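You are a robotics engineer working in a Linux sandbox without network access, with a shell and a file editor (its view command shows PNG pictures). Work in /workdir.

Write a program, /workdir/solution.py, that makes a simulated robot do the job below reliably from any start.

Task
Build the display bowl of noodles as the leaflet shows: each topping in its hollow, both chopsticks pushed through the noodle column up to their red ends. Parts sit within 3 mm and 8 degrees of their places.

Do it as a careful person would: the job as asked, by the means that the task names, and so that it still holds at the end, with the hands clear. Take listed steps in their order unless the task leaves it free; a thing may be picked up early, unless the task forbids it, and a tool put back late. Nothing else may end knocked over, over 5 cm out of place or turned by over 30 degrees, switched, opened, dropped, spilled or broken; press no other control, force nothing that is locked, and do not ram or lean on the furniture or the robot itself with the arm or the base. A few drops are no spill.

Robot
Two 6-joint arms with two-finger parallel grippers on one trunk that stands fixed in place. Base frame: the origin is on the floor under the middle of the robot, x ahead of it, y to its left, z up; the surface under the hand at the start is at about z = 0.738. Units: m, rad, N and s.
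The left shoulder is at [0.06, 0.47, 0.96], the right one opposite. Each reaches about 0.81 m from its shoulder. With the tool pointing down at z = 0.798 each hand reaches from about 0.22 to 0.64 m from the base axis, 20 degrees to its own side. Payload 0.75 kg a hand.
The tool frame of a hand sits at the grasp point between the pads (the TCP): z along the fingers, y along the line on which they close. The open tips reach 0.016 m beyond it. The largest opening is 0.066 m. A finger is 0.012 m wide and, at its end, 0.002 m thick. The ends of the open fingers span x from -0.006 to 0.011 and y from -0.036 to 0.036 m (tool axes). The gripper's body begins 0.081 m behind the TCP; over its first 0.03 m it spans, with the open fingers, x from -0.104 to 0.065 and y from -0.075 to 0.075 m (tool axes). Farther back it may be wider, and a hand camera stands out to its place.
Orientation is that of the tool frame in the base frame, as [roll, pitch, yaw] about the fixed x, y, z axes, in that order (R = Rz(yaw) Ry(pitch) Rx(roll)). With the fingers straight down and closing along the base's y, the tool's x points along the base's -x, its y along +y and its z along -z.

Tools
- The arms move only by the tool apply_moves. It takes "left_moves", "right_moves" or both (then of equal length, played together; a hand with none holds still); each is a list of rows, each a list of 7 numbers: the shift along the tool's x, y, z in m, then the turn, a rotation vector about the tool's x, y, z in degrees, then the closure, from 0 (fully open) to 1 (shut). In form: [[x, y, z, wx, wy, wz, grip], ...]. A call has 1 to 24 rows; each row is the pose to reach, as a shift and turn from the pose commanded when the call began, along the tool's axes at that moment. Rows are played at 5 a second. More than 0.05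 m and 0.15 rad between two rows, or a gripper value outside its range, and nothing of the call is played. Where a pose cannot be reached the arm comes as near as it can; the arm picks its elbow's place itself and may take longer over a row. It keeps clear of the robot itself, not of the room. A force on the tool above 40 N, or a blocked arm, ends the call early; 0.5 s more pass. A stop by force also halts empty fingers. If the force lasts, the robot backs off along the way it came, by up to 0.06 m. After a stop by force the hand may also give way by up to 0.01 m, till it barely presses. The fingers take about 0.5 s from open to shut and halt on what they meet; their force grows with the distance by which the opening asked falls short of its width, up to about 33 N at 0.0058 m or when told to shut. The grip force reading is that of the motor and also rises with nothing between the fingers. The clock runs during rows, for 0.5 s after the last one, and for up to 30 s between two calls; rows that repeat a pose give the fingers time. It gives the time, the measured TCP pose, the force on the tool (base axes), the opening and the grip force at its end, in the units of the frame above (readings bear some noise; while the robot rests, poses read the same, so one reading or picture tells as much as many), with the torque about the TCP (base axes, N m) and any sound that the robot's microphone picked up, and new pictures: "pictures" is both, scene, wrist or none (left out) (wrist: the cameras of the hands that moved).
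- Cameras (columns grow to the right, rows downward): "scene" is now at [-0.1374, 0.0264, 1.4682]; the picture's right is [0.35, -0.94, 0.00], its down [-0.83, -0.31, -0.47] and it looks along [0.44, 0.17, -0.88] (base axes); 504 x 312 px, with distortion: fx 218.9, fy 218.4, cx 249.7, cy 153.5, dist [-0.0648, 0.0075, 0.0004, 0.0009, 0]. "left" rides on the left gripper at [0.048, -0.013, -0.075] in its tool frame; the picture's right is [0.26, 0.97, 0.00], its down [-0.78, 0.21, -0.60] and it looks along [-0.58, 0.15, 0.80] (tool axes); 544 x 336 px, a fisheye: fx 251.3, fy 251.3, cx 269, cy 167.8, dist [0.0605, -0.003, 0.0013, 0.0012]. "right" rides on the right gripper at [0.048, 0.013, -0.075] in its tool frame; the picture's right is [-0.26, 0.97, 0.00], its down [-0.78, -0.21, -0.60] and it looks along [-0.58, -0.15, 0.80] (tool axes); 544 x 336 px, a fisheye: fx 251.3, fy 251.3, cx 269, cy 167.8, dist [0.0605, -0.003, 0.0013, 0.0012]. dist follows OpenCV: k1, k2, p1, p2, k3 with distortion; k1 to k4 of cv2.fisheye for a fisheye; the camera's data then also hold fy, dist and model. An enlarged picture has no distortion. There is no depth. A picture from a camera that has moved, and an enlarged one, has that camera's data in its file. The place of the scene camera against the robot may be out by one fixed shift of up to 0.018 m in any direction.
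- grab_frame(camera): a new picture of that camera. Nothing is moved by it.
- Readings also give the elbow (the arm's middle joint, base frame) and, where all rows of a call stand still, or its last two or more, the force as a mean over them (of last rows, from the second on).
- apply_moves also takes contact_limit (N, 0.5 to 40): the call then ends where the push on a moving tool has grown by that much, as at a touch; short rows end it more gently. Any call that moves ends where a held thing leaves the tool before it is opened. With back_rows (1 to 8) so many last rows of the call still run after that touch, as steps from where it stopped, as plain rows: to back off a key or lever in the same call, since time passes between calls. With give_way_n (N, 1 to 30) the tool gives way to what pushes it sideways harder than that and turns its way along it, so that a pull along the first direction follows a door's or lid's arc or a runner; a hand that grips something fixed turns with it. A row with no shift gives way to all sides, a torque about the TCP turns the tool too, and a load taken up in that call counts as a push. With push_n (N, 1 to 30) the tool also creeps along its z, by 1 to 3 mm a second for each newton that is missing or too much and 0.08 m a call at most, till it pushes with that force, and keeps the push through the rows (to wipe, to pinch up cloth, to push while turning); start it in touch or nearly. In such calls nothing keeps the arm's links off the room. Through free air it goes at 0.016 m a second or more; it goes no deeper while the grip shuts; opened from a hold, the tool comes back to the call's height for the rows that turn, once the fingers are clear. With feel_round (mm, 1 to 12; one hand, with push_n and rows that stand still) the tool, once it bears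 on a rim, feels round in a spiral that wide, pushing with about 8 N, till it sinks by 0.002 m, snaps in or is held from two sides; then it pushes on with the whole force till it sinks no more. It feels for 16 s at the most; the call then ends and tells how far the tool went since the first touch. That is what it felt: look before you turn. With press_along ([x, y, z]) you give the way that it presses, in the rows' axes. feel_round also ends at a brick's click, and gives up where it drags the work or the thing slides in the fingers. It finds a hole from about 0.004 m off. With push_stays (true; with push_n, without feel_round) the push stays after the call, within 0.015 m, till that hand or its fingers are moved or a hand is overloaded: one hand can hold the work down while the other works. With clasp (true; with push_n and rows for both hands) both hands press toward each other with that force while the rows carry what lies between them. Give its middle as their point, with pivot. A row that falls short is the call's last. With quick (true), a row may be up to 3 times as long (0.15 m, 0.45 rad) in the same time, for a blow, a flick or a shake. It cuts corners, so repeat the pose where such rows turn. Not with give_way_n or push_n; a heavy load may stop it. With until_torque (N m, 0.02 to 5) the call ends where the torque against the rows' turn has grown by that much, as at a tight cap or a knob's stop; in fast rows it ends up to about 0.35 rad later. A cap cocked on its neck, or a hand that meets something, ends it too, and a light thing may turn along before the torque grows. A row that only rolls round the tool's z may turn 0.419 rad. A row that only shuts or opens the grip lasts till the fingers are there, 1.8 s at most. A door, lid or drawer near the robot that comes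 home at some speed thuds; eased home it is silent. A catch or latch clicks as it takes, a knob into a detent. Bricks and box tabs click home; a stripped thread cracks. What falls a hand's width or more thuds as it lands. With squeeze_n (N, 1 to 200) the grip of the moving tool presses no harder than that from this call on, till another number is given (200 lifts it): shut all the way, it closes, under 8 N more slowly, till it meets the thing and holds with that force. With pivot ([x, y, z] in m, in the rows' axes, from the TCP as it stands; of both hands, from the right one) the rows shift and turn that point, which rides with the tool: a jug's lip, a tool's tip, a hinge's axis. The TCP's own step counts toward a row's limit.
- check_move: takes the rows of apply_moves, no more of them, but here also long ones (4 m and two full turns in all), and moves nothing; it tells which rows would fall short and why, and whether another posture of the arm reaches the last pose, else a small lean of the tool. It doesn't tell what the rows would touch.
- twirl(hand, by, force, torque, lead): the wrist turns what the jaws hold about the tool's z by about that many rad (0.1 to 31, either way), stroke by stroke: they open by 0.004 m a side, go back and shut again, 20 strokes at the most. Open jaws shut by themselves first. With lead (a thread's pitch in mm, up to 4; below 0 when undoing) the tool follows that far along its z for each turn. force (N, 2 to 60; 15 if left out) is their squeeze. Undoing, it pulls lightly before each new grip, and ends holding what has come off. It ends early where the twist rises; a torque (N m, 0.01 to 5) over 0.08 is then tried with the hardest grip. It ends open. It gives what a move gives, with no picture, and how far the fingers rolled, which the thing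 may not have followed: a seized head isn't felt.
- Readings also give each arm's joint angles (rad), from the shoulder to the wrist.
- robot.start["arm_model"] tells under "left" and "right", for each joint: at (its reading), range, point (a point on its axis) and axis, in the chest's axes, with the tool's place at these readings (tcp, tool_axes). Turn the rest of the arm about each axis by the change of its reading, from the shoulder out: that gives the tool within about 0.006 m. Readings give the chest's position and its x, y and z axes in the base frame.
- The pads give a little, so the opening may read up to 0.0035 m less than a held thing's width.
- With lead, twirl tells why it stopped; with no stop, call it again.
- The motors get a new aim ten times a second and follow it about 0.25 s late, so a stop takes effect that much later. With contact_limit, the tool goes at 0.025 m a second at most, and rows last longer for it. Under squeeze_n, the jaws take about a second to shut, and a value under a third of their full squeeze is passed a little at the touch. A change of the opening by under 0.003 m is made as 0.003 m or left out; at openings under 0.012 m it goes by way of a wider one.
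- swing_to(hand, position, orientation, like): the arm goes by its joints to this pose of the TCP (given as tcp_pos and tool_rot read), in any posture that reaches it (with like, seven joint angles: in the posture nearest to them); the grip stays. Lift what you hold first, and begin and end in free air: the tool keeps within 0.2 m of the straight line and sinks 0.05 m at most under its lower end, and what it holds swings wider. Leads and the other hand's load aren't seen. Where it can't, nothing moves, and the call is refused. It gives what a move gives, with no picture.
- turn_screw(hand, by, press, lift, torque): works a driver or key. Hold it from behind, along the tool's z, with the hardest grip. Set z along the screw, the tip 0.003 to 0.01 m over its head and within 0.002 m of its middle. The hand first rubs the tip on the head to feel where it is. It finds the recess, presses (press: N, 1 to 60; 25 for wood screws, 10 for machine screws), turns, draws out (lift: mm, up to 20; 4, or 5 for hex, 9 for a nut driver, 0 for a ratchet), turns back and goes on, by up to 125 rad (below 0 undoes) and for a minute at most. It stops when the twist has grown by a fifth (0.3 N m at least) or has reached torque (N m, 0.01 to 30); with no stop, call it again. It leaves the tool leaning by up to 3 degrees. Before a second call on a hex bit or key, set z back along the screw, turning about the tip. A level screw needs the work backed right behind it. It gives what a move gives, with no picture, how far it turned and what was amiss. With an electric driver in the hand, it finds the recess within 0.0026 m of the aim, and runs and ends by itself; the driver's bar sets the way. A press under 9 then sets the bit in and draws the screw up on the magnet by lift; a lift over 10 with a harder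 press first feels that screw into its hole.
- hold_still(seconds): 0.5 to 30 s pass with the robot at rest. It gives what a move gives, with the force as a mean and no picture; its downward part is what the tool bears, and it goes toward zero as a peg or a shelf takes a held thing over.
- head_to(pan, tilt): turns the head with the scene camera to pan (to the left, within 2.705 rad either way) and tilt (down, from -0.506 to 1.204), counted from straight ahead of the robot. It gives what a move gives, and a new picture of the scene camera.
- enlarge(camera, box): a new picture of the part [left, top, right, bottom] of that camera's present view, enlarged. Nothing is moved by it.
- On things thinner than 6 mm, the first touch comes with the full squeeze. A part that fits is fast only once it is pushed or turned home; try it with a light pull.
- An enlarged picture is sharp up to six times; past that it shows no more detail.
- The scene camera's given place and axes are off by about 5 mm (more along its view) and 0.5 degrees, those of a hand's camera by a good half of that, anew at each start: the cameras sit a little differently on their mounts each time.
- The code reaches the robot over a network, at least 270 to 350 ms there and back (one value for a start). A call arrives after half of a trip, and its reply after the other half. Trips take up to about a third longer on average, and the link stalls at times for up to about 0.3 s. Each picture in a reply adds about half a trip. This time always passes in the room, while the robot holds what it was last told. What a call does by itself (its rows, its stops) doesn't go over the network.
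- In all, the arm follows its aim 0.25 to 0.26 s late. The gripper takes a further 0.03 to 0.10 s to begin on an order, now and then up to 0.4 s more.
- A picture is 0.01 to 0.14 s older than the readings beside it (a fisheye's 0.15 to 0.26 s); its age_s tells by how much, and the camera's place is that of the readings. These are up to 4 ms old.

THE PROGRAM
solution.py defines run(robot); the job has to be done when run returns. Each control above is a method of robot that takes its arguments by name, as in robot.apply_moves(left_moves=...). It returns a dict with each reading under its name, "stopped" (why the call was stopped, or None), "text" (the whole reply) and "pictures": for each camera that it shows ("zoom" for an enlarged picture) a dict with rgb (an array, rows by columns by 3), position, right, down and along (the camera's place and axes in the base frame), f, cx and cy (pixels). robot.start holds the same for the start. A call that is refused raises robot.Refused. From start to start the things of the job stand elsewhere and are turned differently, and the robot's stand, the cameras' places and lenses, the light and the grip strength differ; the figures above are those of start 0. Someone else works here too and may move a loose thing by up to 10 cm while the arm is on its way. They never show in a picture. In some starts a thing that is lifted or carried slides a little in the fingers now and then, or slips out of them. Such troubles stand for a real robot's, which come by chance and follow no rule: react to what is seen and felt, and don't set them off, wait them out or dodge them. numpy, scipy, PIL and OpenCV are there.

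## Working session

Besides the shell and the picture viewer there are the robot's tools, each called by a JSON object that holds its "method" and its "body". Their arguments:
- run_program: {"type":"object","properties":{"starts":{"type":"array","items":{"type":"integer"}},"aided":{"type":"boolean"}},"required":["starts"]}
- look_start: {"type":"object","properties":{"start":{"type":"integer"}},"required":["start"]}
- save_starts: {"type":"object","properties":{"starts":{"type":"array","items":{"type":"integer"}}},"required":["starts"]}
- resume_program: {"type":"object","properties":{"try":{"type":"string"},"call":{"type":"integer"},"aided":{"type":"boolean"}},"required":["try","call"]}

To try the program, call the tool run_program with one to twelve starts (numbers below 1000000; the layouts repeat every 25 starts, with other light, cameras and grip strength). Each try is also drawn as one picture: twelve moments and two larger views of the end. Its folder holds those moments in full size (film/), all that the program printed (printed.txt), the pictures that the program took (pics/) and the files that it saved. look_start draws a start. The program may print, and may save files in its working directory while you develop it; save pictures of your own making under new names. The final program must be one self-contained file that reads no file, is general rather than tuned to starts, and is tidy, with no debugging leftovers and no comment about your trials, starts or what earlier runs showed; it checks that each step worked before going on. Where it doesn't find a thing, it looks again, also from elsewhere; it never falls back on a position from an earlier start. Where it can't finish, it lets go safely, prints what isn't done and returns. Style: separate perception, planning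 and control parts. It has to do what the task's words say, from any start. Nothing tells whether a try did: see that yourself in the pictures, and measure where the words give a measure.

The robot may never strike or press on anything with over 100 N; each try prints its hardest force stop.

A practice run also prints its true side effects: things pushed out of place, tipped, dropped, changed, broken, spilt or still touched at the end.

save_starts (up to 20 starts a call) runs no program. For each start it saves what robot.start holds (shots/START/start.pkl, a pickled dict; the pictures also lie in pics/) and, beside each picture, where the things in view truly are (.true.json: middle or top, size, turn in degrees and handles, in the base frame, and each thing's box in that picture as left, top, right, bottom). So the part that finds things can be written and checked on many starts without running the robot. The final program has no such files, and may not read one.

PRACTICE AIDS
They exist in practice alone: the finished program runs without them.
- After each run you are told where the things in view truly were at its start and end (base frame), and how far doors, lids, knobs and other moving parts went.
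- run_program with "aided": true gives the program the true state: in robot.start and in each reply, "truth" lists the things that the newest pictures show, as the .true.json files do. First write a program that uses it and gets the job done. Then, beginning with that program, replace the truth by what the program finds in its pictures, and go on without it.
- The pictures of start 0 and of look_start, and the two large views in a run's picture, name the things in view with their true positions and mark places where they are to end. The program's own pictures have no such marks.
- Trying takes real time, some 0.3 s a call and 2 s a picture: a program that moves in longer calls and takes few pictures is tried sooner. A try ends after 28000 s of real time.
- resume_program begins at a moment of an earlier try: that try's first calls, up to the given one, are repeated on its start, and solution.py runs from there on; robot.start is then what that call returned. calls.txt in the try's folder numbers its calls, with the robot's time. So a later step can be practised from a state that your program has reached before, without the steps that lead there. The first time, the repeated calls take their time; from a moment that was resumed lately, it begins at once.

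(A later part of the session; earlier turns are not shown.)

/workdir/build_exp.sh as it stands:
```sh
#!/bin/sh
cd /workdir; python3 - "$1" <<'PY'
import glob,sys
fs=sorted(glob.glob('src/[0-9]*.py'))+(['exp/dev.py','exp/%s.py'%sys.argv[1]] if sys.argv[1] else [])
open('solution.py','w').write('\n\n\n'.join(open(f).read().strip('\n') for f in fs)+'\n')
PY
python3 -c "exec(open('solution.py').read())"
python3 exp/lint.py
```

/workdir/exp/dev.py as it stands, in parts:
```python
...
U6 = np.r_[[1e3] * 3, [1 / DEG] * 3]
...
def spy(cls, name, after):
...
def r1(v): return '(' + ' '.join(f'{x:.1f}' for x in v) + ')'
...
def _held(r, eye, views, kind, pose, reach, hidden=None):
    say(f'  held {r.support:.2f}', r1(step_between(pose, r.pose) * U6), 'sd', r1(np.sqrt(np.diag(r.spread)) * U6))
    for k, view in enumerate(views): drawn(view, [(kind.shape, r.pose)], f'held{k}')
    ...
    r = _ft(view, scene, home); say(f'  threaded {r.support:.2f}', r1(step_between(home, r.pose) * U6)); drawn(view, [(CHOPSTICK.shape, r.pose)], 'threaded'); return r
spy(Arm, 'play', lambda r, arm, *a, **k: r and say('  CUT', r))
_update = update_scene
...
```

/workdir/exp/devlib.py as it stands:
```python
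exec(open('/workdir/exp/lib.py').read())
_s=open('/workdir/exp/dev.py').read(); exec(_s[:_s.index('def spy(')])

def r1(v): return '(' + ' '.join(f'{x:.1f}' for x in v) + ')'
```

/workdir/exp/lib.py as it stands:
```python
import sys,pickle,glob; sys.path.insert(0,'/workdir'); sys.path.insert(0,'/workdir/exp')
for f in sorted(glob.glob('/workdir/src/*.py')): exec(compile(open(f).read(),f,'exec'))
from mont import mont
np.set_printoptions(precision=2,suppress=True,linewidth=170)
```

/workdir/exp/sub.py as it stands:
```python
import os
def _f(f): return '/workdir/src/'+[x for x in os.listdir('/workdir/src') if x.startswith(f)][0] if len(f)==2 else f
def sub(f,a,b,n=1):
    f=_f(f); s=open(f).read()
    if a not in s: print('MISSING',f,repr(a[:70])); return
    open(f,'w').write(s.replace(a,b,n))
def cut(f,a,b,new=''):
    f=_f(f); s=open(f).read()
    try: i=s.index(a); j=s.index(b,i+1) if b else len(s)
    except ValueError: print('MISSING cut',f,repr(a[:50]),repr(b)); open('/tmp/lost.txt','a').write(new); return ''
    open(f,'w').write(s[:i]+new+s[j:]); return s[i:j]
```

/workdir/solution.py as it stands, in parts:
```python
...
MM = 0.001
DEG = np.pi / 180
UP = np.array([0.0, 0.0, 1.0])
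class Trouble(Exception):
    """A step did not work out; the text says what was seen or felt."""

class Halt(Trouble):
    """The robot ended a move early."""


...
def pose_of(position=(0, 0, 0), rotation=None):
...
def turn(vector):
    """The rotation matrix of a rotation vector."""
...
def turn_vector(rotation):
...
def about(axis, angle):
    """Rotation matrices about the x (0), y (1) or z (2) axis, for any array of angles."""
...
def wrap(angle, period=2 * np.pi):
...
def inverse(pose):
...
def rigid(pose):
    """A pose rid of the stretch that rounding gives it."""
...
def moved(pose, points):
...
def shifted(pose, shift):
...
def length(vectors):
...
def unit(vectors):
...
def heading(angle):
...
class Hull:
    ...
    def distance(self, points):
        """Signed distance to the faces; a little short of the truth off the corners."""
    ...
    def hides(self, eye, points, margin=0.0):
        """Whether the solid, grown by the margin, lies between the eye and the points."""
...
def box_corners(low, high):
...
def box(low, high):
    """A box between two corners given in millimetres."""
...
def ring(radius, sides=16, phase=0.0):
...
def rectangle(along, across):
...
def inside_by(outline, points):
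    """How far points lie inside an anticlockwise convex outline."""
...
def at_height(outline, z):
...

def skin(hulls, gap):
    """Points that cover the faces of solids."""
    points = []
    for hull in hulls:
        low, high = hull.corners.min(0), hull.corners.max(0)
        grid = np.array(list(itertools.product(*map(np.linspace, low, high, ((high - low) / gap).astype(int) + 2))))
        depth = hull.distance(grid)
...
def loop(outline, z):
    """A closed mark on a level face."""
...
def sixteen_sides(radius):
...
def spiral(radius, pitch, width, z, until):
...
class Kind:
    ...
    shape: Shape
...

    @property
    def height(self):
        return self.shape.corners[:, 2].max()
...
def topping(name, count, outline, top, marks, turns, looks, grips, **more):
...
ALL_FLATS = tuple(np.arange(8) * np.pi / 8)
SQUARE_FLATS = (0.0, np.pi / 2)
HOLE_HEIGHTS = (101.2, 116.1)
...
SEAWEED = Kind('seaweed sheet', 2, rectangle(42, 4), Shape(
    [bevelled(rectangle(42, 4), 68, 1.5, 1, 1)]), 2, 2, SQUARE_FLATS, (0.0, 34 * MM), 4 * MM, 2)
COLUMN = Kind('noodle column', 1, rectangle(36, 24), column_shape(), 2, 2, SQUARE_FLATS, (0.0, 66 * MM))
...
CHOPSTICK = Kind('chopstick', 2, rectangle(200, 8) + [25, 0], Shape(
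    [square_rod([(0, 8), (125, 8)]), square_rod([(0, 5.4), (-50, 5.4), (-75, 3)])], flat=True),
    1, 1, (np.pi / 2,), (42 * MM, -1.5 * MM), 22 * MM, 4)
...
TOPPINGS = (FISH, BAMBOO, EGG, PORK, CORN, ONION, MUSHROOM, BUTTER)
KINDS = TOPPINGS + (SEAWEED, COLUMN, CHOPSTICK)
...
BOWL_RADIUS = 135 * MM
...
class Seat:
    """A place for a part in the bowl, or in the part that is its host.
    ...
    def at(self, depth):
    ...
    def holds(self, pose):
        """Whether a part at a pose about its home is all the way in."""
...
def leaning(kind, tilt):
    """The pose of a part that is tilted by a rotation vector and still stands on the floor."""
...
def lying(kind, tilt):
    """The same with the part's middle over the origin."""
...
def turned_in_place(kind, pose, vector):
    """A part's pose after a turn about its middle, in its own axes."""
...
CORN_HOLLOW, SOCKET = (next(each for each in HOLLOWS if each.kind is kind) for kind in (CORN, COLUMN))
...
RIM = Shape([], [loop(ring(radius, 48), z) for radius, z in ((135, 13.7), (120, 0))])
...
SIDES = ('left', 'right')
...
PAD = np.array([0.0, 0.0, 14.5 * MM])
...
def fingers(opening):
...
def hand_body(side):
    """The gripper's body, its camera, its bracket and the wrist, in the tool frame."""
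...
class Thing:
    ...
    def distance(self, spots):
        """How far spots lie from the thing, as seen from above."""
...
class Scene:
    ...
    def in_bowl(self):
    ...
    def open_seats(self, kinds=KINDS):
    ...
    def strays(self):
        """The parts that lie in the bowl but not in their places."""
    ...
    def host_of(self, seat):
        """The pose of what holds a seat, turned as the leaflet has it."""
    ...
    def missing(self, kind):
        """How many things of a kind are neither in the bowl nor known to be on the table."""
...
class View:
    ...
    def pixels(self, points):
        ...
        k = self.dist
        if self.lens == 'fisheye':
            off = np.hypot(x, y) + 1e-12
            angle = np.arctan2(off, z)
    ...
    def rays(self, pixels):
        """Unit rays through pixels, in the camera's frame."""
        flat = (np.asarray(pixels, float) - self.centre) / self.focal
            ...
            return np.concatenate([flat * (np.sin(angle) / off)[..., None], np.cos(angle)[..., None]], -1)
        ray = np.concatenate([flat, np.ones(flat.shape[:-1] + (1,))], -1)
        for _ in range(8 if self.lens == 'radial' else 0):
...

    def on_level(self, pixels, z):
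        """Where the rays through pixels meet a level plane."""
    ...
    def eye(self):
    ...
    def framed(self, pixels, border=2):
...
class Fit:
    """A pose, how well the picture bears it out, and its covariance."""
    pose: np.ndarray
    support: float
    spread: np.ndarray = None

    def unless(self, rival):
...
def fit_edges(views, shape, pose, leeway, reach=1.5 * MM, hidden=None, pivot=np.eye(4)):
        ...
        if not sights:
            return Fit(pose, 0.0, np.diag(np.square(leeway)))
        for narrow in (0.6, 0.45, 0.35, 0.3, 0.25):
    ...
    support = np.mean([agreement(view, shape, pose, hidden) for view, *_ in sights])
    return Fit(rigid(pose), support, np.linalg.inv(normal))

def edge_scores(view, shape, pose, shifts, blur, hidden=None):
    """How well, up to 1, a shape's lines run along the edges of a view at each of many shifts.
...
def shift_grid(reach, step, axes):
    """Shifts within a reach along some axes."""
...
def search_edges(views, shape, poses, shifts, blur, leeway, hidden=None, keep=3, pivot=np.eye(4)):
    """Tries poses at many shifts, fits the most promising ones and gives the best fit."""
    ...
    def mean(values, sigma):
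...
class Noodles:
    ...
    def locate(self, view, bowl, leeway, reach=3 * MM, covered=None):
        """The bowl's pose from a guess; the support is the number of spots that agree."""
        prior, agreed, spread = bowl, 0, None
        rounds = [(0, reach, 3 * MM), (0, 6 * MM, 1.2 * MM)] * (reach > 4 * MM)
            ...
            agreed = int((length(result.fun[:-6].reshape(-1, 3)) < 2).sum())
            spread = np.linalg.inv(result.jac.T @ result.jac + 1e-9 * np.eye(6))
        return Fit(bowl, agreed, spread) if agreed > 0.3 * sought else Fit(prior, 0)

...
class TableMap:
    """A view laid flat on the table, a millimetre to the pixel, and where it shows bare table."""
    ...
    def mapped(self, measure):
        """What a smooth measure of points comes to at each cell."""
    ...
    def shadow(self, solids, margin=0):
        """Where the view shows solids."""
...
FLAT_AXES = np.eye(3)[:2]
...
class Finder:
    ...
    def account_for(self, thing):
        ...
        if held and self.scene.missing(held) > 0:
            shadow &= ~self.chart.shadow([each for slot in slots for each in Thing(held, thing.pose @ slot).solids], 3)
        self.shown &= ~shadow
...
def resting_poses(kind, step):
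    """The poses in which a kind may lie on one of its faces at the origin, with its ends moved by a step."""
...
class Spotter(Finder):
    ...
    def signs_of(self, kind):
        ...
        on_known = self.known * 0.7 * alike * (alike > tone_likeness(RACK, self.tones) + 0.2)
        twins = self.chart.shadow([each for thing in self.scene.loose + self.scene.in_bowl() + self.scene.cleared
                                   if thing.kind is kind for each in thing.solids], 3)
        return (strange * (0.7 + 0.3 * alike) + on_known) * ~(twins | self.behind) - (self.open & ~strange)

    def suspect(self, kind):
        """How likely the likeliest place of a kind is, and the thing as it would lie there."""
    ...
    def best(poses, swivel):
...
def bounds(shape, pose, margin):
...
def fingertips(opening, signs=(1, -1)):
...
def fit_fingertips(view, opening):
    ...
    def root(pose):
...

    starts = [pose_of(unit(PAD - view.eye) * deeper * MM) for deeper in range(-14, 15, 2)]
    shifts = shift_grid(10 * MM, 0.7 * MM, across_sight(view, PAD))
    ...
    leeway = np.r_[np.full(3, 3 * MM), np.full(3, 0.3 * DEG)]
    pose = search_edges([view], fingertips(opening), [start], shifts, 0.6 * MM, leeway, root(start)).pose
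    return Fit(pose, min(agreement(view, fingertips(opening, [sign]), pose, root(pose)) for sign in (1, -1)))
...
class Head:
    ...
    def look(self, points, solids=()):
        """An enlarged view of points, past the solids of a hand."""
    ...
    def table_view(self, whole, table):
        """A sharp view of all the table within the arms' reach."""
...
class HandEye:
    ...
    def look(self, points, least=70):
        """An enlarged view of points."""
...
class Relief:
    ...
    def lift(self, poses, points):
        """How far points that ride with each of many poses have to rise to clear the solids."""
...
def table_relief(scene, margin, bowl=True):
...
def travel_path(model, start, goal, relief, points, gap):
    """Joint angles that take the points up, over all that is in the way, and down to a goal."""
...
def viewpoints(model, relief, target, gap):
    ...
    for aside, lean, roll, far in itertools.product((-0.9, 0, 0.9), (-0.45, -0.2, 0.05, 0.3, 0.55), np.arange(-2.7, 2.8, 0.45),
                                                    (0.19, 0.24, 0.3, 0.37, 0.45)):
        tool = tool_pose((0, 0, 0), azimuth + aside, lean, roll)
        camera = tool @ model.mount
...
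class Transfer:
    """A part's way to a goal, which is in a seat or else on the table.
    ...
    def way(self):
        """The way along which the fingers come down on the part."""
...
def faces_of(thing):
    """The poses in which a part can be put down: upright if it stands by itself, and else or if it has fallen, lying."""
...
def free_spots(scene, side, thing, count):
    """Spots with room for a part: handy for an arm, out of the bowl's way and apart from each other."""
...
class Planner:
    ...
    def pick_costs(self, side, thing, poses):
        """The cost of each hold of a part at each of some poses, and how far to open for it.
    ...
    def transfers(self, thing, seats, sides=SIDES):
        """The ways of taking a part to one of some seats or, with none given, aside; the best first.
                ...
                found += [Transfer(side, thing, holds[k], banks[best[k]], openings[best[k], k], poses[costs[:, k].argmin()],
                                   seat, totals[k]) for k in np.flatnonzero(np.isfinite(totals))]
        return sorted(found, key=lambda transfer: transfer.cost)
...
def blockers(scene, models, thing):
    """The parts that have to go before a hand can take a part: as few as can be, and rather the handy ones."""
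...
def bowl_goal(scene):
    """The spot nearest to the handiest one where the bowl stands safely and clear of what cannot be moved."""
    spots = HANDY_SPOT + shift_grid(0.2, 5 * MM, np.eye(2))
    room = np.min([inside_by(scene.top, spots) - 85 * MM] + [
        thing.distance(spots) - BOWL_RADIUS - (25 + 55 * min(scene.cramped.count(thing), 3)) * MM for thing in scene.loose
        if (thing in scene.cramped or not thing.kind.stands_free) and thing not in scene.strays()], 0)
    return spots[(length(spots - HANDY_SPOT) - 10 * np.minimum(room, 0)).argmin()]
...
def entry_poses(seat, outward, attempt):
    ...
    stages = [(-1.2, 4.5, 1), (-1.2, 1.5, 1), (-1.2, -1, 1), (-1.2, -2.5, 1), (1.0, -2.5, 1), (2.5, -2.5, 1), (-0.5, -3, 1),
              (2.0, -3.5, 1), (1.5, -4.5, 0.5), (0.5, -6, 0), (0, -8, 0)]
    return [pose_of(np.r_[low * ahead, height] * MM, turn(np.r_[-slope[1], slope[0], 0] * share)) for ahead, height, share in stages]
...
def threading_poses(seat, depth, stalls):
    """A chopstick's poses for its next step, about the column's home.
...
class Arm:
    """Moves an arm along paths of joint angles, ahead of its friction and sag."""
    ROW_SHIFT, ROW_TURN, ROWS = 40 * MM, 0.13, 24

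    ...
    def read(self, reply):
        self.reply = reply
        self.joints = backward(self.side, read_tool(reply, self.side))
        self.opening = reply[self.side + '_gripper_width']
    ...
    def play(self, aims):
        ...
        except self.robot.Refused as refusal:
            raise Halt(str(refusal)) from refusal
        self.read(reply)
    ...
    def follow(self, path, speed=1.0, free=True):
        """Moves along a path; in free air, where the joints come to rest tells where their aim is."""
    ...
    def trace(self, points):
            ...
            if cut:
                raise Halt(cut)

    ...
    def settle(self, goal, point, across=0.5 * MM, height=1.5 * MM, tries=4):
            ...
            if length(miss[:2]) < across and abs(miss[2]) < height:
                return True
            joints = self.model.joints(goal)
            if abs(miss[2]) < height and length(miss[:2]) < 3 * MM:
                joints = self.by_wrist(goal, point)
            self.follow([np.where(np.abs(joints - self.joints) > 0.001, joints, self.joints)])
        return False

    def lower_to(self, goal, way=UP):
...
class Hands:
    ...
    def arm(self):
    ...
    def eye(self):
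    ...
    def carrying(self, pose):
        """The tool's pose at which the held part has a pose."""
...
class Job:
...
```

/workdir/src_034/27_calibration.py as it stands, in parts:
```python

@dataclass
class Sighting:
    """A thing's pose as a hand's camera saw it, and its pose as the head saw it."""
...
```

```bash
cd /workdir && python3 - <<'EOF'
exec(open('exp/sub.py').read())
import re,glob
# unused things
cut('00','\n\nclass Halt',None,'')
sub('50','raise Halt(str(refusal))','raise Trouble(str(refusal))'); sub('50','raise Halt(cut)','raise Trouble(cut)')
sub('50','        self.reply = reply\n','')
cut('30','    def on_level','    @property\n    def eye')
cut('30',"        if self.lens == 'fisheye':\n            k = self.dist",'        ray = np.concatenate([flat, np.ones')
sub('30','"""Unit rays through pixels, in the camera\'s frame."""','"""Unit rays through pixels of the head\'s camera, in its own frame."""')
sub('32','"""A pose, how well the picture bears it out, and its covariance."""','"""A pose, and how well the picture bears it out."""')
sub('32','    spread: np.ndarray = None\n','')
sub('32','Fit(pose, 0.0, np.diag(np.square(leeway)))','Fit(pose, 0.0)'); sub('32','Fit(rigid(pose), support, np.linalg.inv(normal))','Fit(rigid(pose), support)')
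sub('34','prior, agreed, spread = bowl, 0, None','prior, agreed = bowl, 0')
sub('34','            spread = np.linalg.inv(result.jac.T @ result.jac + 1e-9 * np.eye(6))\n',''); sub('34','Fit(bowl, agreed, spread)','Fit(bowl, agreed)')
sub('10','\n\n\n\n\ndef skin','\n\n\ndef skin')
# sections
bar='# '+'='*86+'\n'
def head(f,t):
    p=_f(f); s=open(p).read().lstrip('\n'); open(p,'w').write(bar+'# '+t+'\n'+bar+'\n'+s)
head('26','The hands as a model'); head('27','Perception: where the hands truly are')
import os; os.rename('src/27_calibration.py','src/39_calibration.py')
# solids_of
sub('28','@dataclass\nclass Scene:','''def solids_of(things):
    return [each for thing in things for each in thing.solids]


@dataclass
class Scene:''')
for p in glob.glob('src/*.py'):
    s=open(p).read()
    s=re.sub(r'(?<!def solids_of\(things\):\n    return )\[each for thing in ([^\n]*?) for each in thing\.solids\]',r'solids_of(\1)',s)
    open(p,'w').write(s)
sub('37','''        twins = self.chart.shadow([each for thing in self.scene.loose + self.scene.in_bowl() + self.scene.cleared
                                   if thing.kind is kind for each in thing.solids], 3)
''','''        things = self.scene.loose + self.scene.in_bowl() + self.scene.cleared
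        twins = self.chart.shadow(solids_of(thing for thing in things if thing.kind is kind), 3)
''')
sub('36','[each for slot in slots for each in Thing(held, thing.pose @ slot).solids]','solids_of(Thing(held, thing.pose @ slot) for slot in slots)')
# dev
sub('exp/dev.py',", 'sd', r1(np.sqrt(np.diag(r.spread)) * U6))",")")
sub('exp/dev.py',"spy(Arm, 'play'","spy(Arm, 'read', lambda r, arm, reply: setattr(arm, 'reply', {k: v for k, v in reply.items() if k != 'pictures'}))\nspy(Arm, 'play'")
EOF
./build_exp.sh "" && awk 'length>120{print NR": "$0}' solution.py
```

```text
MISSING /workdir/src/10_geometry.py '\n\n\n\n\ndef skin'
359: FISH = topping('fish cake', 2, sixteen_sides(15), (15.7, 1.1, 1.1), spiral(8.89, 4.49, 2.25, 15.7, 480), 16, 1, ALL_FLATS)
360: BAMBOO = topping('bamboo shoot', 2, rectangle(40, 15), (17, 2.0, 1.5), [loop(rectangle(37.7, 7.7), 17)], 2, 2, SQUARE_FLATS)
368: BUTTER = topping('butter cube', 1, rectangle(16, 16), (16, 1.5, 1.5), [], 4, 4, SQUARE_FLATS, grip_at=(0.0, 9.5 * MM), rolls=2)
401:     [box((-72, -45, 0), (73, 45, 4)), box((-47, -45, 4), (-37, 45, 18)), box((63, -45, 4), (73, 45, 18))], flat=True), 1)
495:     Seat(CHOPSTICK, pose_of(np.array([93, 0, z]) * MM), 75 * MM, 0.5, SOCKET, np.array([1.0, 0, 0])) for z in HOLE_HEIGHTS]
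892:         runs = [((np.arange(size[k]) - centre[k]) / focal * view.focal[k] + view.centre[k]).astype(np.float32) for k in (0, 1)]
1241:         self.valid = view.framed(pixels) & (self.picture.max(-1) > 2) & (self.mapped(lambda at: view.blocked(at, 4 * MM)) == 0)
1280:         flat = eye[:2] + (points[..., :2] - eye[:2]) * ((self.height - eye[2]) / np.minimum(points[..., 2:] - eye[2], -MM))
1407:             starts = [start @ pose_of(shape.middle) @ each @ pose_of(-shape.middle) for start in starts for each in turns]
1415:         return score * all(length(each.middle - thing.middle) > 10 * MM for each in self.scene.cleared if each.kind is kind), thing
1420:         for kinds, least in ((standing, 0.5), (holders, 0.45), (TOPPINGS, 0.55), (KINDS, 0.45), (KINDS + holders, 0.36)):
1467:         surface = chart.mapped(lambda points: eye + (points - eye) * (eye[2] - scene.bowl[2, 3]) / (eye[2] - scene.table))
1502:             shifts = eye + (spots - eye) * ((eye[2] - floors - middle[2]) / (eye[2] - self.scene.table))[:, None] - middle
1504:             scores = inner.mean(1) - 0.7 * np.maximum(outer, 0).mean(1) - 0.5 * self.scene.remoteness(kind, shifts + middle)
1541:         return poses + [shifted(turned_in_place(kind, pose, step[:3] * np.minimum(by / levers, 0.35)), sight * step[3] * 5 * MM)
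1551:     flat = [shifted(pose, np.r_[suspect.middle[:2], suspect.corners[:, 2].min()]) for pose in resting_poses(kind, 2.5 * MM)]
1563:     yaws = np.arange(0, 2 * np.pi / kind.looks - 0.01, np.pi / 16 if kind.grips == ALL_FLATS else 2 * np.pi / max(kind.turns, 2))
1612:     start = max(starts, key=lambda pose: edge_scores(view, fingertips(opening), pose, shifts, 0.6 * MM, root(pose)).max())
1624:     return search_edges(views, seat.kind.shape, starts, shift_grid(1 * MM, 0.5 * MM, FLAT_AXES), 0.5 * MM, leeway, hidden)
1675:     return search_edges(views, shape, starts, shift_grid(7 * MM, 1 * MM, np.eye(3)), 0.8 * MM, leeway, hidden, pivot=middle)
1745:                 near = search_edges([whole], RIM, [near], shift_grid(reach, 4 * MM, FLAT_AXES), 3 * MM, self.BOWL_LEEWAY).pose
1757:         chart = TableMap(self.table_view(whole, scene.table), scene.table, rectangle(0.3, 0.7) + [0.47, scene.bowl[1, 3]])
1816:         fit = search_edges([view], shape, starts, shift_grid(reach, 1 * MM, across), 0.8 * MM, leeway, hidden, pivot=thing.level)
1857:     LEEWAY = np.r_[np.full(3, 1.5 * DEG), np.full(3, 3 * DEG), np.full(6, 0.03), np.full(3, 3 * MM), np.full(3, 0.6 * DEG)]
1989:     for aside, lean, roll, far in itertools.product((-0.9, 0, 0.9), (-0.45, -0.2, 0.05, 0.3, 0.55), np.arange(-2.7, 2.8, 0.45),
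2001:         costs += 2 * np.any([solid.hides(moved(inverse(pose), point), moved(inverse(pose), eyes)) for solid, pose in relief.solids], 0)
2108:     """The rolls that leave a part the same or in which a thin one yields to slanting fingers, and each hold's cost at them."""
2112:              @ grip @ pose_of(rotation=about(0, angle * DEG)) @ inverse(grip) for k in range(kind.rolls) for angle in angles]
2113:     return np.array(banks), np.array([np.where(thin | (angle == 0), abs(angle) / 2, np.inf) for angle in angles * kind.rolls])
2117:     """The poses in which a part can be put down: upright if it stands by itself, and else or if it has fallen, lying."""
2122:     return [lying(kind, tilt) for tilt in [np.zeros(3)] * (kind is not SEAWEED) + tilts + [heading(0) * np.pi] * int(up < -0.5)]
2151:     rooms += [length(spots - middle) - BOWL_RADIUS - 30 * MM for middle in np.linspace(scene.bowl[:2, 3], bowl_goal(scene), 5)]
2153:     costs = np.clip(max(60 * MM, thing.kind.radius) - room, 0, None) / (12 * MM) + length(spots - thing.middle[:2]) / 0.25
2219:         poses = shifted(np.asarray(poses), UP * np.clip(8 * MM - np.ptp(np.maximum(lies.corners[:, 2], floor)) / 2, 0, 4.5 * MM))
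2257:                 found += [Transfer(side, thing, holds[k], banks[best[k]], openings[best[k], k], poses[costs[:, k].argmin()],
2263:         return [way for thing in self.scene.loose if thing.kind is seat.kind for way in self.transfers(thing, [seat])[:1]]
2268:         for spot, face in itertools.product(free_spots(scene, side, thing, 2 if thing.uprightness > 0.9 else 4), faces_of(thing)):
2283:         return any(np.isfinite(planner.pick_costs(side, thing, thing.pose @ banks)[0] + bank_costs).any() for side in SIDES)
2286:     parts = [each for each in scene.loose if each is not thing and each.kind in KINDS and each.distance(thing.middle) < 0.25]
2300:         return scene.missing(seat.kind) <= 0, len(scene.open_seats([seat.kind])) - len(ways), max([0] + [way.cost for way in ways])
2337:         thing.distance(spots) - BOWL_RADIUS - (25 + 55 * min(scene.cramped.count(thing), 3)) * MM for thing in scene.loose
2389:             if merits[index] > most and max(relief.lift(tools[index], points).max(), own.lift(tools[index, 0], points)) < 0:
2408:     stages = [(-1.2, 4.5, 1), (-1.2, 1.5, 1), (-1.2, -1, 1), (-1.2, -2.5, 1), (1.0, -2.5, 1), (2.5, -2.5, 1), (-0.5, -3, 1),
2410:     return [pose_of(np.r_[low * ahead, height] * MM, turn(np.r_[-slope[1], slope[0], 0] * share)) for ahead, height, share in stages]
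2426:     return [shifted(seat.at(depth * MM), np.array([0, aside, up]) * MM) for depth, up in ((-3.5, high), (4.5, high), (5, low))]
2441:         poses.append(leaning(COLUMN, [0, -lean, 0]) @ hole @ pose_of(rotation=turn(wiggle)) @ inverse(hole) @ seat.at(now))
2513:         sizes = np.maximum(length(steps[:, :3, 3]) / (self.ROW_SHIFT - 8 * MM), length(turn_vector(steps)) / self.ROW_TURN)
2581:             return np.r_[(moved(tool, point) - moved(goal, point))[:2] / MM, turn_vector(tool @ inverse(goal)) / (2 * DEG)]
2661:         arm.follow(travel_path(arm.model, arm.joints, goal, table_relief(self.scene, margin), np.vstack(points), margin + 10 * MM))
2716:         around = np.vstack([bounds(suspect.kind.shape, suspect.pose, 20 * MM), suspect.middle + at_height(ring(reach), 0)])
2720:             suspect.pose = shifted(fit.pose, UP * max(scene.table - Thing(suspect.kind, fit.pose).corners[:, 2].min(), 0))
2758:         self.held, self.origin = Thing(thing.kind, inverse(transfer.hold.tool @ pose_of(short))), thing.pose @ transfer.bank
2764:         return self.eye.look(np.vstack([moved(self.part, box_corners(near.min(0) - 5 * MM, near.max(0) + 5 * MM)), *around]))
2833:         """Sets the held part on the edge of its hollow; gives the mouth, moved along the line of sight to that height."""
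2896:         points = [bounds(COLUMN.shape, scene.host_of(seat), 8 * MM), bounds(CHOPSTICK.shape, scene.host_of(seat) @ seat.home, 12 * MM)]
2897:         view = self.head.look(np.vstack(points), [(solid, arm.tool) for solid in fingers(arm.opening) + hand_body(self.side)])
2935:                 self.arm.line([self.carrying(home @ pose) for pose in threading_poses(seat, depth, stalls)], 0.12, False)
3102:         for thing in scene.strays() + cramped + [each for part in cramped for each in blockers(scene, planner.models, part)]:
3134:                 raise Trouble(f'the {seat.kind.name} ' + ('cannot be taken as it lies' if parts else 'is not to be found'))
```

```bash
cd /workdir && cp solution.py /tmp/before_wrap.py && cat > /tmp/wrap.txt <<'EOF'
@359
FISH = topping('fish cake', 2, sixteen_sides(15), (15.7, 1.1, 1.1),
               spiral(8.89, 4.49, 2.25, 15.7, 480), 16, 1, ALL_FLATS)
@360
BAMBOO = topping('bamboo shoot', 2, rectangle(40, 15), (17, 2.0, 1.5),
                 [loop(rectangle(37.7, 7.7), 17)], 2, 2, SQUARE_FLATS)
@368
BUTTER = topping('butter cube', 1, rectangle(16, 16), (16, 1.5, 1.5),
                 [], 4, 4, SQUARE_FLATS, grip_at=(0.0, 9.5 * MM), rolls=2)
@401
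[box((-72, -45, 0), (73, 45, 4)), box((-47, -45, 4), (-37, 45, 18)), box((63, -45, 4), (73, 45, 18))],
flat=True), 1)
@495
Seat(CHOPSTICK, pose_of(np.array([93, 0, z]) * MM), 75 * MM, 0.5, SOCKET, heading(0.0)) for z in HOLE_HEIGHTS]
@892
runs = [np.float32((np.arange(size[k]) - centre[k]) / focal * view.focal[k] + view.centre[k]) for k in (0, 1)]
@1241
blocked = self.mapped(lambda points: view.blocked(points, 4 * MM))
self.valid = view.framed(pixels) & (self.picture.max(-1) > 2) & (blocked == 0)
@1280
stretch = (self.height - eye[2]) / np.minimum(points[..., 2:] - eye[2], -MM)
flat = eye[:2] + (points[..., :2] - eye[:2]) * stretch
@1407
middle = pose_of(shape.middle)
starts = [start @ middle @ each @ inverse(middle) for start in starts for each in turns]
@1415
cleared = [each for each in self.scene.cleared if each.kind is kind]
return score * all(length(each.middle - thing.middle) > 10 * MM for each in cleared), thing
@1420
rounds = (standing, 0.5), (holders, 0.45), (TOPPINGS, 0.55), (KINDS, 0.45), (KINDS + holders, 0.36)
for kinds, least in rounds:
@1467
share = (eye[2] - scene.bowl[2, 3]) / (eye[2] - scene.table)
surface = chart.mapped(lambda points: eye + (points - eye) * share)
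@1502
shares = (eye[2] - floors - middle[2]) / (eye[2] - self.scene.table)
shifts = eye + (spots - eye) * shares[:, None] - middle
@1504
remoteness = self.scene.remoteness(kind, shifts + middle)
scores = inner.mean(1) - 0.7 * np.maximum(outer, 0).mean(1) - 0.5 * remoteness
@1541
turns = np.minimum(by / levers, 0.35)
return poses + [shifted(turned_in_place(kind, pose, step[:3] * turns), sight * step[3] * 5 * MM)
@1551
foot = np.r_[suspect.middle[:2], suspect.corners[:, 2].min()]
flat = [shifted(pose, foot) for pose in resting_poses(kind, 2.5 * MM)]
@1563
step = np.pi / 16 if kind.grips == ALL_FLATS else 2 * np.pi / max(kind.turns, 2)
yaws = np.arange(0, 2 * np.pi / kind.looks - 0.01, step)
@1612
start = max(starts, key=lambda pose: edge_scores(view, both, pose, shifts, 0.6 * MM, root(pose)).max())
@1624
shifts = shift_grid(1 * MM, 0.5 * MM, FLAT_AXES)
return search_edges(views, seat.kind.shape, starts, shifts, 0.5 * MM, leeway, hidden)
@1675
shifts = shift_grid(7 * MM, 1 * MM, np.eye(3))
return search_edges(views, shape, starts, shifts, 0.8 * MM, leeway, hidden, pivot=middle)
@1745
shifts = shift_grid(reach, 4 * MM, FLAT_AXES)
near = search_edges([whole], RIM, [near], shifts, 3 * MM, self.BOWL_LEEWAY).pose
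@1757
surely_table = rectangle(0.3, 0.7) + [0.47, scene.bowl[1, 3]]
chart = TableMap(self.table_view(whole, scene.table), scene.table, surely_table)
@1816
shifts = shift_grid(reach, 1 * MM, across)
fit = search_edges([view], shape, starts, shifts, 0.8 * MM, leeway, hidden, pivot=thing.level)
@1857
LEEWAY = np.repeat([1.5 * DEG, 3 * DEG, 0.03, 3 * MM, 0.6 * DEG], [3, 3, 6, 3, 3])
@1989
leans, rolls, distances = (-0.45, -0.2, 0.05, 0.3, 0.55), np.arange(-2.7, 2.8, 0.45), (0.19, 0.24, 0.3, 0.37, 0.45)
for aside, lean, roll, far in itertools.product((-0.9, 0, 0.9), leans, rolls, distances):
@2001
costs += 2 * np.any([solid.hides(moved(inverse(pose), point), moved(inverse(pose), eyes))
                     for solid, pose in relief.solids], 0)
@2108
"""The rolls that leave a part the same or in which a thin one yields to the fingers, with each hold's cost."""
@2112
@ grip @ pose_of(rotation=about(0, angle * DEG)) @ inverse(grip)
for k in range(kind.rolls) for angle in angles]
@2113
costs = [np.where(thin | (angle == 0), abs(angle) / 2, np.inf) for angle in angles * kind.rolls]
return np.array(banks), np.array(costs)
@2117
"""The poses in which a part can be put down: upright, and lying if it cannot stand or has fallen."""
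@2122
upright, upside_down = [np.zeros(3)] * (kind is not SEAWEED), [heading(0) * np.pi] * int(up < -0.5)
return [lying(kind, tilt) for tilt in upright + tilts + upside_down]
@2151
bowls_way = np.linspace(scene.bowl[:2, 3], bowl_goal(scene), 5)
rooms += [length(spots - middle) - BOWL_RADIUS - 30 * MM for middle in bowls_way]
@2153
costs = np.clip(max(60 * MM, thing.kind.radius) - room, 0, None) / (12 * MM)
costs += length(spots - thing.middle[:2]) / 0.25
@2219
thickness = np.ptp(np.maximum(lies.corners[:, 2], floor))
poses = shifted(np.asarray(poses), UP * np.clip(8 * MM - thickness / 2, 0, 4.5 * MM))
@2257
found += [Transfer(side, thing, holds[k], banks[best[k]], openings[best[k], k],
                   poses[costs[:, k].argmin()], seat, totals[k])
@2263
parts = [thing for thing in self.scene.loose if thing.kind is seat.kind]
return [way for thing in parts for way in self.transfers(thing, [seat])[:1]]
@2268
spots = free_spots(scene, side, thing, 2 if thing.uprightness > 0.9 else 4)
for spot, face in itertools.product(spots, faces_of(thing)):
@2283
costs = (planner.pick_costs(side, thing, thing.pose @ banks)[0] + bank_costs for side in SIDES)
return any(np.isfinite(each).any() for each in costs)
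@2286
parts = [each for each in scene.loose
         if each is not thing and each.kind in KINDS and each.distance(thing.middle) < 0.25]
@2300
lacking = len(scene.open_seats([seat.kind])) - len(ways)
return scene.missing(seat.kind) <= 0, lacking, max([0] + [way.cost for way in ways])
@2337
thing.distance(spots) - BOWL_RADIUS - (25 + 55 * min(scene.cramped.count(thing), 3)) * MM
@2389
if merits[index] <= most:
    break
if max(relief.lift(tools[index], points).max(), own.lift(tools[index, 0], points)) < 0:
@2408
stages = [(-1.2, 4.5, 1), (-1.2, 1.5, 1), (-1.2, -1, 1), (-1.2, -2.5, 1), (1.0, -2.5, 1), (2.5, -2.5, 1),
@2410
tilt = np.r_[-slope[1], slope[0], 0]
return [pose_of(np.r_[low * ahead, height] * MM, turn(tilt * share)) for ahead, height, share in stages]
@2426
stages = (-3.5, high), (4.5, high), (5, low)
return [shifted(seat.at(depth * MM), np.array([0, aside, height]) * MM) for depth, height in stages]
@2441
wiggled = hole @ pose_of(rotation=turn(wiggle)) @ inverse(hole)
poses.append(leaning(COLUMN, [0, -lean, 0]) @ wiggled @ seat.at(now))
@2513
sizes = np.maximum(length(steps[:, :3, 3]) / self.ROW_SHIFT, length(turn_vector(steps)) / self.ROW_TURN)
@2581
across = (moved(tool, point) - moved(goal, point))[:2]
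return np.r_[across / MM, turn_vector(tool @ inverse(goal)) / (2 * DEG)]
@2661
relief = table_relief(self.scene, margin)
arm.follow(travel_path(arm.model, arm.joints, goal, relief, np.vstack(points), margin + 10 * MM))
@2716
around = np.vstack([bounds(suspect.kind.shape, suspect.pose, 20 * MM),
                    suspect.middle + at_height(ring(reach), 0)])
@2720
sunk = scene.table - Thing(suspect.kind, fit.pose).corners[:, 2].min()
suspect.pose = shifted(fit.pose, UP * max(sunk, 0))
@2758
self.held = Thing(thing.kind, inverse(transfer.hold.tool @ pose_of(short)))
self.origin = thing.pose @ transfer.bank
@2764
corners = box_corners(near.min(0) - 5 * MM, near.max(0) + 5 * MM)
return self.eye.look(np.vstack([moved(self.part, corners), *around]))
@2833
"""Sets the held part on its hollow's edge; gives the mouth, moved along the line of sight to that height."""
@2896
column, hand = scene.host_of(seat), fingers(arm.opening) + hand_body(self.side)
points = [bounds(COLUMN.shape, column, 8 * MM), bounds(CHOPSTICK.shape, column @ seat.home, 12 * MM)]
@2897
view = self.head.look(np.vstack(points), [(solid, arm.tool) for solid in hand])
@2935
poses = threading_poses(seat, depth, stalls)
self.arm.line([self.carrying(home @ pose) for pose in poses], 0.12, False)
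@3102
cramping = [each for part in cramped for each in blockers(scene, planner.models, part)]
for thing in scene.strays() + cramped + cramping:
@3134
why = 'cannot be taken as it lies' if parts else 'is not to be found'
raise Trouble(f'the {seat.kind.name} {why}')
EOF
python3 - <<'EOF'
exec(open('exp/sub.py').read())
import re,glob
old=open('/tmp/before_wrap.py').read().split('\n')
for m in re.finditer(r'^@(\d+)\n(.*?)(?=^@\d|\Z)',open('/tmp/wrap.txt').read(),re.M|re.S):
    line=old[int(m[1])-1]; ind=line[:len(line)-len(line.lstrip())]
    new='\n'.join(ind+l for l in m[2].rstrip('\n').split('\n'))
    fs=[p for p in glob.glob('/workdir/src/*.py') if line in open(p).read()]
    assert len(fs)==1,(m[1],fs)
    sub(fs[0],line,new)
sub('40',"\n                                                    (0.19, 0.24, 0.3, 0.37, 0.45)):","")
sub('42',"                                   seat, totals[k]) for k in np.flatnonzero","                          for k in np.flatnonzero")
sub('44','''    room = np.min([inside_by(scene.top, spots) - 85 * MM] + [
''','''    staying = [thing for thing in scene.loose if thing in scene.cramped or not thing.kind.stands_free]
    room = np.min([inside_by(scene.top, spots) - 85 * MM] + [
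''')
sub('44',"        if (thing in scene.cramped or not thing.kind.stands_free) and thing not in scene.strays()], 0)","        for thing in staying if thing not in scene.strays()], 0)")
sub('46',"              (2.0, -3.5, 1),","              (-0.5, -3, 1), (2.0, -3.5, 1),")
sub('50',"ROWS = 40 * MM,","ROWS = 32 * MM,")
sub('38',"    starts = [pose_of(unit(PAD - view.eye)","    both = fingertips(opening)\n    starts = [pose_of(unit(PAD - view.eye)")
sub('38',"search_edges([view], fingertips(opening), [start]","search_edges([view], both, [start]")
sub('50','''                return True
            joints = self.model.joints(goal)''','''                return
            joints = self.model.joints(goal)''')
sub('50','''joints, self.joints)])
        return False
''','''joints, self.joints)])
''')
for p in glob.glob('/workdir/src/*.py'):
    s=open(p).read().strip('\n')+'\n'; s=re.sub(r'\n{4,}','\n\n\n',s)
    s=re.sub(r'(\.line\(.*, [\d.]+), False\)',r'\1, free=False)',s)
    open(p,'w').write(s)
EOF
./build_exp.sh "" && awk 'length>120{print NR": "$0}' solution.py; grep -n "ROW_SHIFT" solution.py; grep -n "if.*settle\|= .*\.settle" solution.py; wc solution.py; cat exp/mock.py | head -40 | cut -c1-200
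```

```text
2503:    ROW_SHIFT, ROW_TURN, ROWS = 32 * MM, 0.13, 24
2553:        sizes = np.maximum(length(steps[:, :3, 3]) / self.ROW_SHIFT, length(turn_vector(steps)) / self.ROW_TURN)
  3220  19075 155879 solution.py
# kinematic mock: real head pictures of a survey log, stubbed wrist perception (crash test only)
import os,sys; os.makedirs('/tmp/mock',exist_ok=True); os.system('rm -f /tmp/mock/*'); os.chdir('/tmp/mock')
exec(open('/workdir/exp/lib.py').read())
S=int(sys.argv[1]); log=pickle.load(open(f'/workdir/runs/010_start{S}/log.pkl','rb'))
def pics(tag): return [list(e[2]['pictures'].values())[0] for e in log if tag in (e[2].get('tag'),e[-1] if isinstance(e[-1],str) else 0) and e[2].get('pictures')]
class Mock:
    class Refused(Exception): pass
    def __init__(s): s.start=log[0][2]; s.T={}; s.w={h:.066 for h in SIDES}; s.t=0; s.width=0; s.M=mosaic(View(pics('raw')[-1]),pics('tile'))
    def rep(s,**k):
        r=dict(stopped=None,time=round(s.t),**k)
        for h,T in s.T.items(): r.update({h+'_tcp_pos':T[:3,3],h+'_tool_rot':Rotation.from_matrix(T[:3,:3]).as_euler('xyz'),h+'_gripper_width':s.w[h],h+'_force':[0,0,0]})
        return r
    def swing_to(s,hand,position,orientation): s.T[hand]=pose_of(position,Rotation.from_euler('xyz',orientation).as_matrix()); return s.rep()
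    def head_to(s,**k): return s.rep()
    hold_still=check_move=head_to
    def grab_frame(s,camera): return s.rep(pictures={camera:pics('raw')[-1]})
    def enlarge(s,camera,box):
        if camera!='scene': return s.rep(pictures={'zoom':pics('finger')[0]})
        w=View(pics('raw')[-1]); r=w.rays(np.reshape(box,(2,2)).astype(float)); r=r[:,:2]/r[:,2:]; f=504/(r[1,0]-r[0,0]); c=-r[0]*f
        g=np.stack(np.meshgrid(np.arange(504),np.arange(313)),-1); p={k:v for k,v in pics('raw')[-1].items() if k in('position','right','down','along')}
        return s.rep(pictures={'zoom':dict(p,rgb=s.M.colours((g-c)/f*s.M.focal+s.M.centre).clip(0,255).astype(np.uint8),f=f,cx=c[0],cy=c[1])})
    def apply_moves(s,pictures=None,**k):
        for h in SIDES:
            if h+'_moves' in k:
                R=np.array(k[h+'_moves']); assert len(R)<=24 and np.isfinite(R).all(); P=[np.eye(4)]+[step_pose(r[:6]*[1,1,1,DEG,DEG,DEG]) for r in R]
                D=np.array([step_between(a,b) for a,b in zip(P,P[1:])]); assert length(D[:,:3]).max()<.05 and length(D[:,3:]).max()<.15
                s.T[h]=s.T[h]@P[-1]; s.w[h]=s.width if R[-1,6]==1 else .066*(1-R[-1,6]); s.t+=.85+.2*len(R)
        return s.rep()
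lag=lambda side,j,w:0*j
def stub(n,f):
    old=getattr(HandEye,n); cnt=[0]
    def new(*a,**k):
        cnt[0]+=1
        if cnt[0]%7==1: old(*a,**k)
        return f(*a,**k)
    setattr(HandEye,n,new)
stub('find_fingers',lambda e:True); stub('find_bowl',lambda e,v,n,sc,*a:Fit(sc.bowl,50,np.eye(6))); stub('find_lying',lambda e,v,t,*a,**k:Fit(t.pose,.9,np.eye(6)))
stub('find_held',lambda e,v,k,p,*a:Fit(p,.9,np.eye(6)*1e-8))
_a,_b=find_seated,find_askew
find_seated=lambda v,s,p,h:(_a(v,s,p,h),Fit(p,.9,np.eye(6)))[1]; find_askew=lambda v,t,h:(t.kind is FISH and _b(v,t,h),Fit(t.pose,.9,np.eye(6)))[1]
```

```bash
cd /workdir && sed -i 's/,np.eye(6)\(\*1e-8\)\?)/)/g' exp/mock.py && cat exp/lib.py | cut -c1-200; head -c 900 exp/t_s21.py; echo; head -c 1200 exp/t_d9.py; echo; head -c 900 exp/t_d11.py; export OMP_NUM_THREADS=1; (time timeout 560 python3 exp/mock.py 17) 2>&1 | tail -8 | cut -c1-300
```

```text
import sys,pickle,glob; sys.path.insert(0,'/workdir'); sys.path.insert(0,'/workdir/exp')
for f in sorted(glob.glob('/workdir/src/*.py')): exec(compile(open(f).read(),f,'exec'))
from mont import mont
np.set_printoptions(precision=2,suppress=True,linewidth=170)
# survey regression on first charts of real runs
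exec(open('exp/devlib.py').read())
import multiprocessing as mp
def one(d):
    fs=sorted(glob.glob(d+'/d*_chart.pkl'))
    if not fs: return d,None
    view,scene=undump(fs[0])
    chart=TableMap(view,scene.table,rectangle(0.3,0.7)+[0.47,scene.bowl[1,3]]); log=[]
    F=Finder(chart,scene); old=F.refined
    def ref(k,s): r=old(k,s); log.append(r); return r
    F.refined=ref; F.find()
    sc={t:a for a,t in log}
    low=sorted((round(float(sc[t]),2),t.kind.name[:4]+t.kind.name[-2:]) for t in scene.loose[1:])[:3]
    return d[5:],[k.name for k in TONES if scene.missing(k)],low
if __name__=='__main__':
    with mp.Pool(2) as p:
        for r in p.imap(one,sorted(glob.glob('runs/02[6-9]_start*'))): print(*r)

# Spotter regression on 028 samples (does not overwrite suspects.pkl)
exec(open('exp/t_d2.py').read().split('def one(')[0])
def one(s):
    mine=[]; out=[]
    for i,f in enumerate(fs):
        if f'start{s}/' not in f: continue
        kind,new,off,last,bv,mos,views,scene,noodles,models,sk=undump(f); scene.cleared=[]; t0=time.time()
        scene.loose=[t for k,t in enumerate(scene.loose) if k not in sk]+mine; scene.lost={kind:last[:3,3]}
        chart=TableMap(mos,scene.table,rectangle(0.3,0.7)+[0.47,scene.bowl[1,3]])
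        sp=Spotter(chart,scene,noodles); sc,th=sp.suspect(kind)
        if th is None: out.append((i,kind.name+' NONE',0,None,None,None)); continue
        scene.cleared=[th]; sc2,_=sp.suspect(kind)
        err=length(th.middle-np.array(new[0]['centre'])-off)*1e3 if new else -1
        old=OLD.get(i); d=-1 if old is None else length(Thing(kind,old).middle-th.middle)*1e3
        if err<30: mine.append(th)
        out.append((i,f'{kind.name[:4]} {sc:.2f}/{sc2:.2f} e{err:.0f}'+(f' d{d:.0f}' if d>10 else ''),time.time()-t0,th.pose,None,err))
    return out
OLD=pickle.load(open('exp/suspects.pkl','rb'))
res=sorted(sum(map(one,[10,11,13,14,15,17,18,5,7,9]),[]),key=lambda 
exec(open('exp/devlib.py').read())
import multiprocessing as mp,re,os
def one(f):
    views,suspect,scene=undump(f); n=int(os.path.basename(f)[1:5])
    old=[l for l in open(os.path.dirname(f)+'/trace.txt') if l.startswith(f'[{n}]   fallen')][-1].split()
    r=find_fallen(views,suspect,scene); t=Thing(suspect.kind,r.pose)
    same=abs(float(old[2])-r.support)<0.03 and abs(float(old[4])-tilt_of(r.pose)/DEG)<4
    return f[9:-11],suspect.kind.name[:6],f'{r.support:.2f}','' if same else f'tilt {tilt_of(r.pose)/DEG:.0f} {r1(t.middle*1e3)} WAS '+' '.join(old[2:10])
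if __name__=='__main__':
    fs=sorted(f for f in glob.glob(sys.argv[1]) if 'start25' not in f)
    with mp.Pool(2) as p:
        for r in p.imap(one,fs):
            if r[3]: print(*r,flush=True)
    print('n',len(fs))
[455]   threaded 0.90 (0.0 0.0 0.0 0.0 0.0 0.0)
Done: all parts sit in their places.
real {'swing_to': (2, 0), 'head_to': (1, 0), 'hold_still': (1, 0), 'grab_framescene': (2, 0), 'enlargescene': (30, 0), 'apply_moves': (327, 0), 'enlargeleft': (51, 0), 'enlargeright': (42, 0)} cpu 49 
Done: all parts sit in their places.;  calls 456 t 765 real 49

real	0m50.245s
user	0m47.305s
sys	0m2.149s
```

```bash
cd /workdir && export OMP_NUM_THREADS=1; sed -i "s#runs/02\[6-9\]_start\*#runs/030_start*#" exp/t_s21.py; timeout 250 python3 exp/t_s21.py 2>&1 | cut -c1-120; timeout 300 python3 exp/t_d11.py 'runs/030_start*/d*_fallen.pkl' 2>&1 | tail -5 | cut -c1-200
```

```text
030_start37 [] [(0.62, 'seawet'), (0.63, 'seawck'), (0.64, 'chopst')]
030_start39 [] [(0.48, 'bambot'), (0.54, 'sprion'), (0.59, 'chopst')]
030_start40 ['butter cube'] [(0.45, 'chopst'), (0.58, 'fishke'), (0.63, 'noodmn')]
030_start41 [] [(0.58, 'chopst'), (0.6, 'fishke'), (0.65, 'noodmn')]
030_start42 ['sweetcorn'] [(0.39, 'fishke'), (0.4, 'fishke'), (0.57, 'buttbe')]
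030_start43 [] [(0.51, 'sprion'), (0.56, 'chopst'), (0.61, 'buttbe')]
030_start44 ['fish cake', 'sweetcorn', 'butter cube'] [(0.44, 'porkce'), (0.62, 'mushom'), (0.63, 'porkce')]
030_start50 ['butter cube'] [(0.53, 'fishke'), (0.57, 'chopst'), (0.57, 'egg lf')]
030_start55 ['bamboo shoot'] [(0.44, 'bambot'), (0.51, 'fishke'), (0.53, 'fishke')]
030_start56 [] [(0.56, 'fishke'), (0.59, 'mushom'), (0.6, 'egg lf')]
030_start60 [] [(0.56, 'buttbe'), (0.58, 'chopst'), (0.58, 'mushom')]
030_start61 ['egg half'] [(0.39, 'fishke'), (0.42, 'egg lf'), (0.57, 'fishke')]
n 5
```

```bash
cd /workdir && export OMP_NUM_THREADS=1; timeout 550 python3 exp/t_d9.py 2>&1 | tail -4 | cut -c1-700; cat exp/x9.py | cut -c1-220; cat exp/x4.py
```

```text
0 fish 0.90/0.00 e9 | 1 egg  0.89/0.05 e2 | 2 egg  0.86/0.00 e13 | 3 pork 0.90/0.03 e21 | 4 pork 0.90/0.03 e20 | 5 butt 0.96/0.42 e4 | 6 seaw 0.92/0.16 e3 | 7 seaw 0.92/0.01 e3 | 8 nood 0.82/0.17 e-1 d71 | 9 chop 0.41/0.38 e-1 d351 | 10 chop 0.65/0.29 e-1 d16 | 11 egg  0.87/0.12 e11 | 12 pork 0.80/0.55 e17 | 13 butt 0.94/0.61 e5 | 14 seaw 0.33/0.29 e261 | 15 seaw 0.39/0.15 e28 d297 | 16 nood 0.89/0.13 e-1 | 17 chop 0.72/0.12 e-1 | 18 chop 0.63/0.00 e-1 | 19 fish 0.95/0.15 e8 | 20 bamb 0.87/0.47 e4 | 21 pork 0.92/0.11 e18 | 22 seaw 0.04/0.02 e31 d301 | 23 seaw 0.61/0.55 e28 | 24 nood 0.95/0.12 e-1 | 25 chop 0.73/0.00 e-1 d15 | 26 chop 0.75/0.00 e-1 | 27 fish 0.90/0.10 e5 | 28 bamb 0.94/0.25 e
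exec(open('/workdir/exp/drop.py').read())
_rng = [None]; _dropped = []; _odds = {}
def _maybe(r, h, t):
    kind, rng = t.thing.kind, _rng[0]
    if rng is not None and t.seat and (kind, t.seat) not in _dropped and rng.random() < _odds.get(kind, 0):
        h.arm.drop = int(rng.integers(2, 6)) if rng.random() < 0.6 else rng.uniform(0.3, 0.99)
    _dropped.append((kind, t.seat))
spy(Hands, 'pick', _maybe)
def late_only():
    Scene.open_seats = lambda self, kinds=KINDS: [s for s in SEATS if s.kind in kinds and s not in self.seated and s.kind not in TOPPINGS]
def experiment(robot):
    _rng[0] = rng = np.random.default_rng(int(robot.start['left_tcp_pos'][0] * 1e4) + int(robot.start['pictures']['scene']['f'] * 100))
    if rng.random() < 0.5:
        print('LATE'); late_only(); _odds.update({SEAWEED: .6, COLUMN: .7, CHOPSTICK: .6})
    else:
        print('EARLY'); _odds.update({k: .45 for k in TOPPINGS}); _odds[BUTTER] = .8
        Scene.open_seats = lambda self, kinds=KINDS: [s for s in SEATS if s.kind in kinds and s not in self.seated and s.kind in TOPPINGS]
    final_run(robot)
def experiment(robot):
    final_run(robot)
```

```bash
cd /workdir && ./build_exp.sh "" && cp solution.py final_035.py && ./build_exp.sh x4; df -h /workdir | tail -1; du -sh runs
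```

```text
/dev/vda        252G   22G   60G  27% /
20G	runs
```

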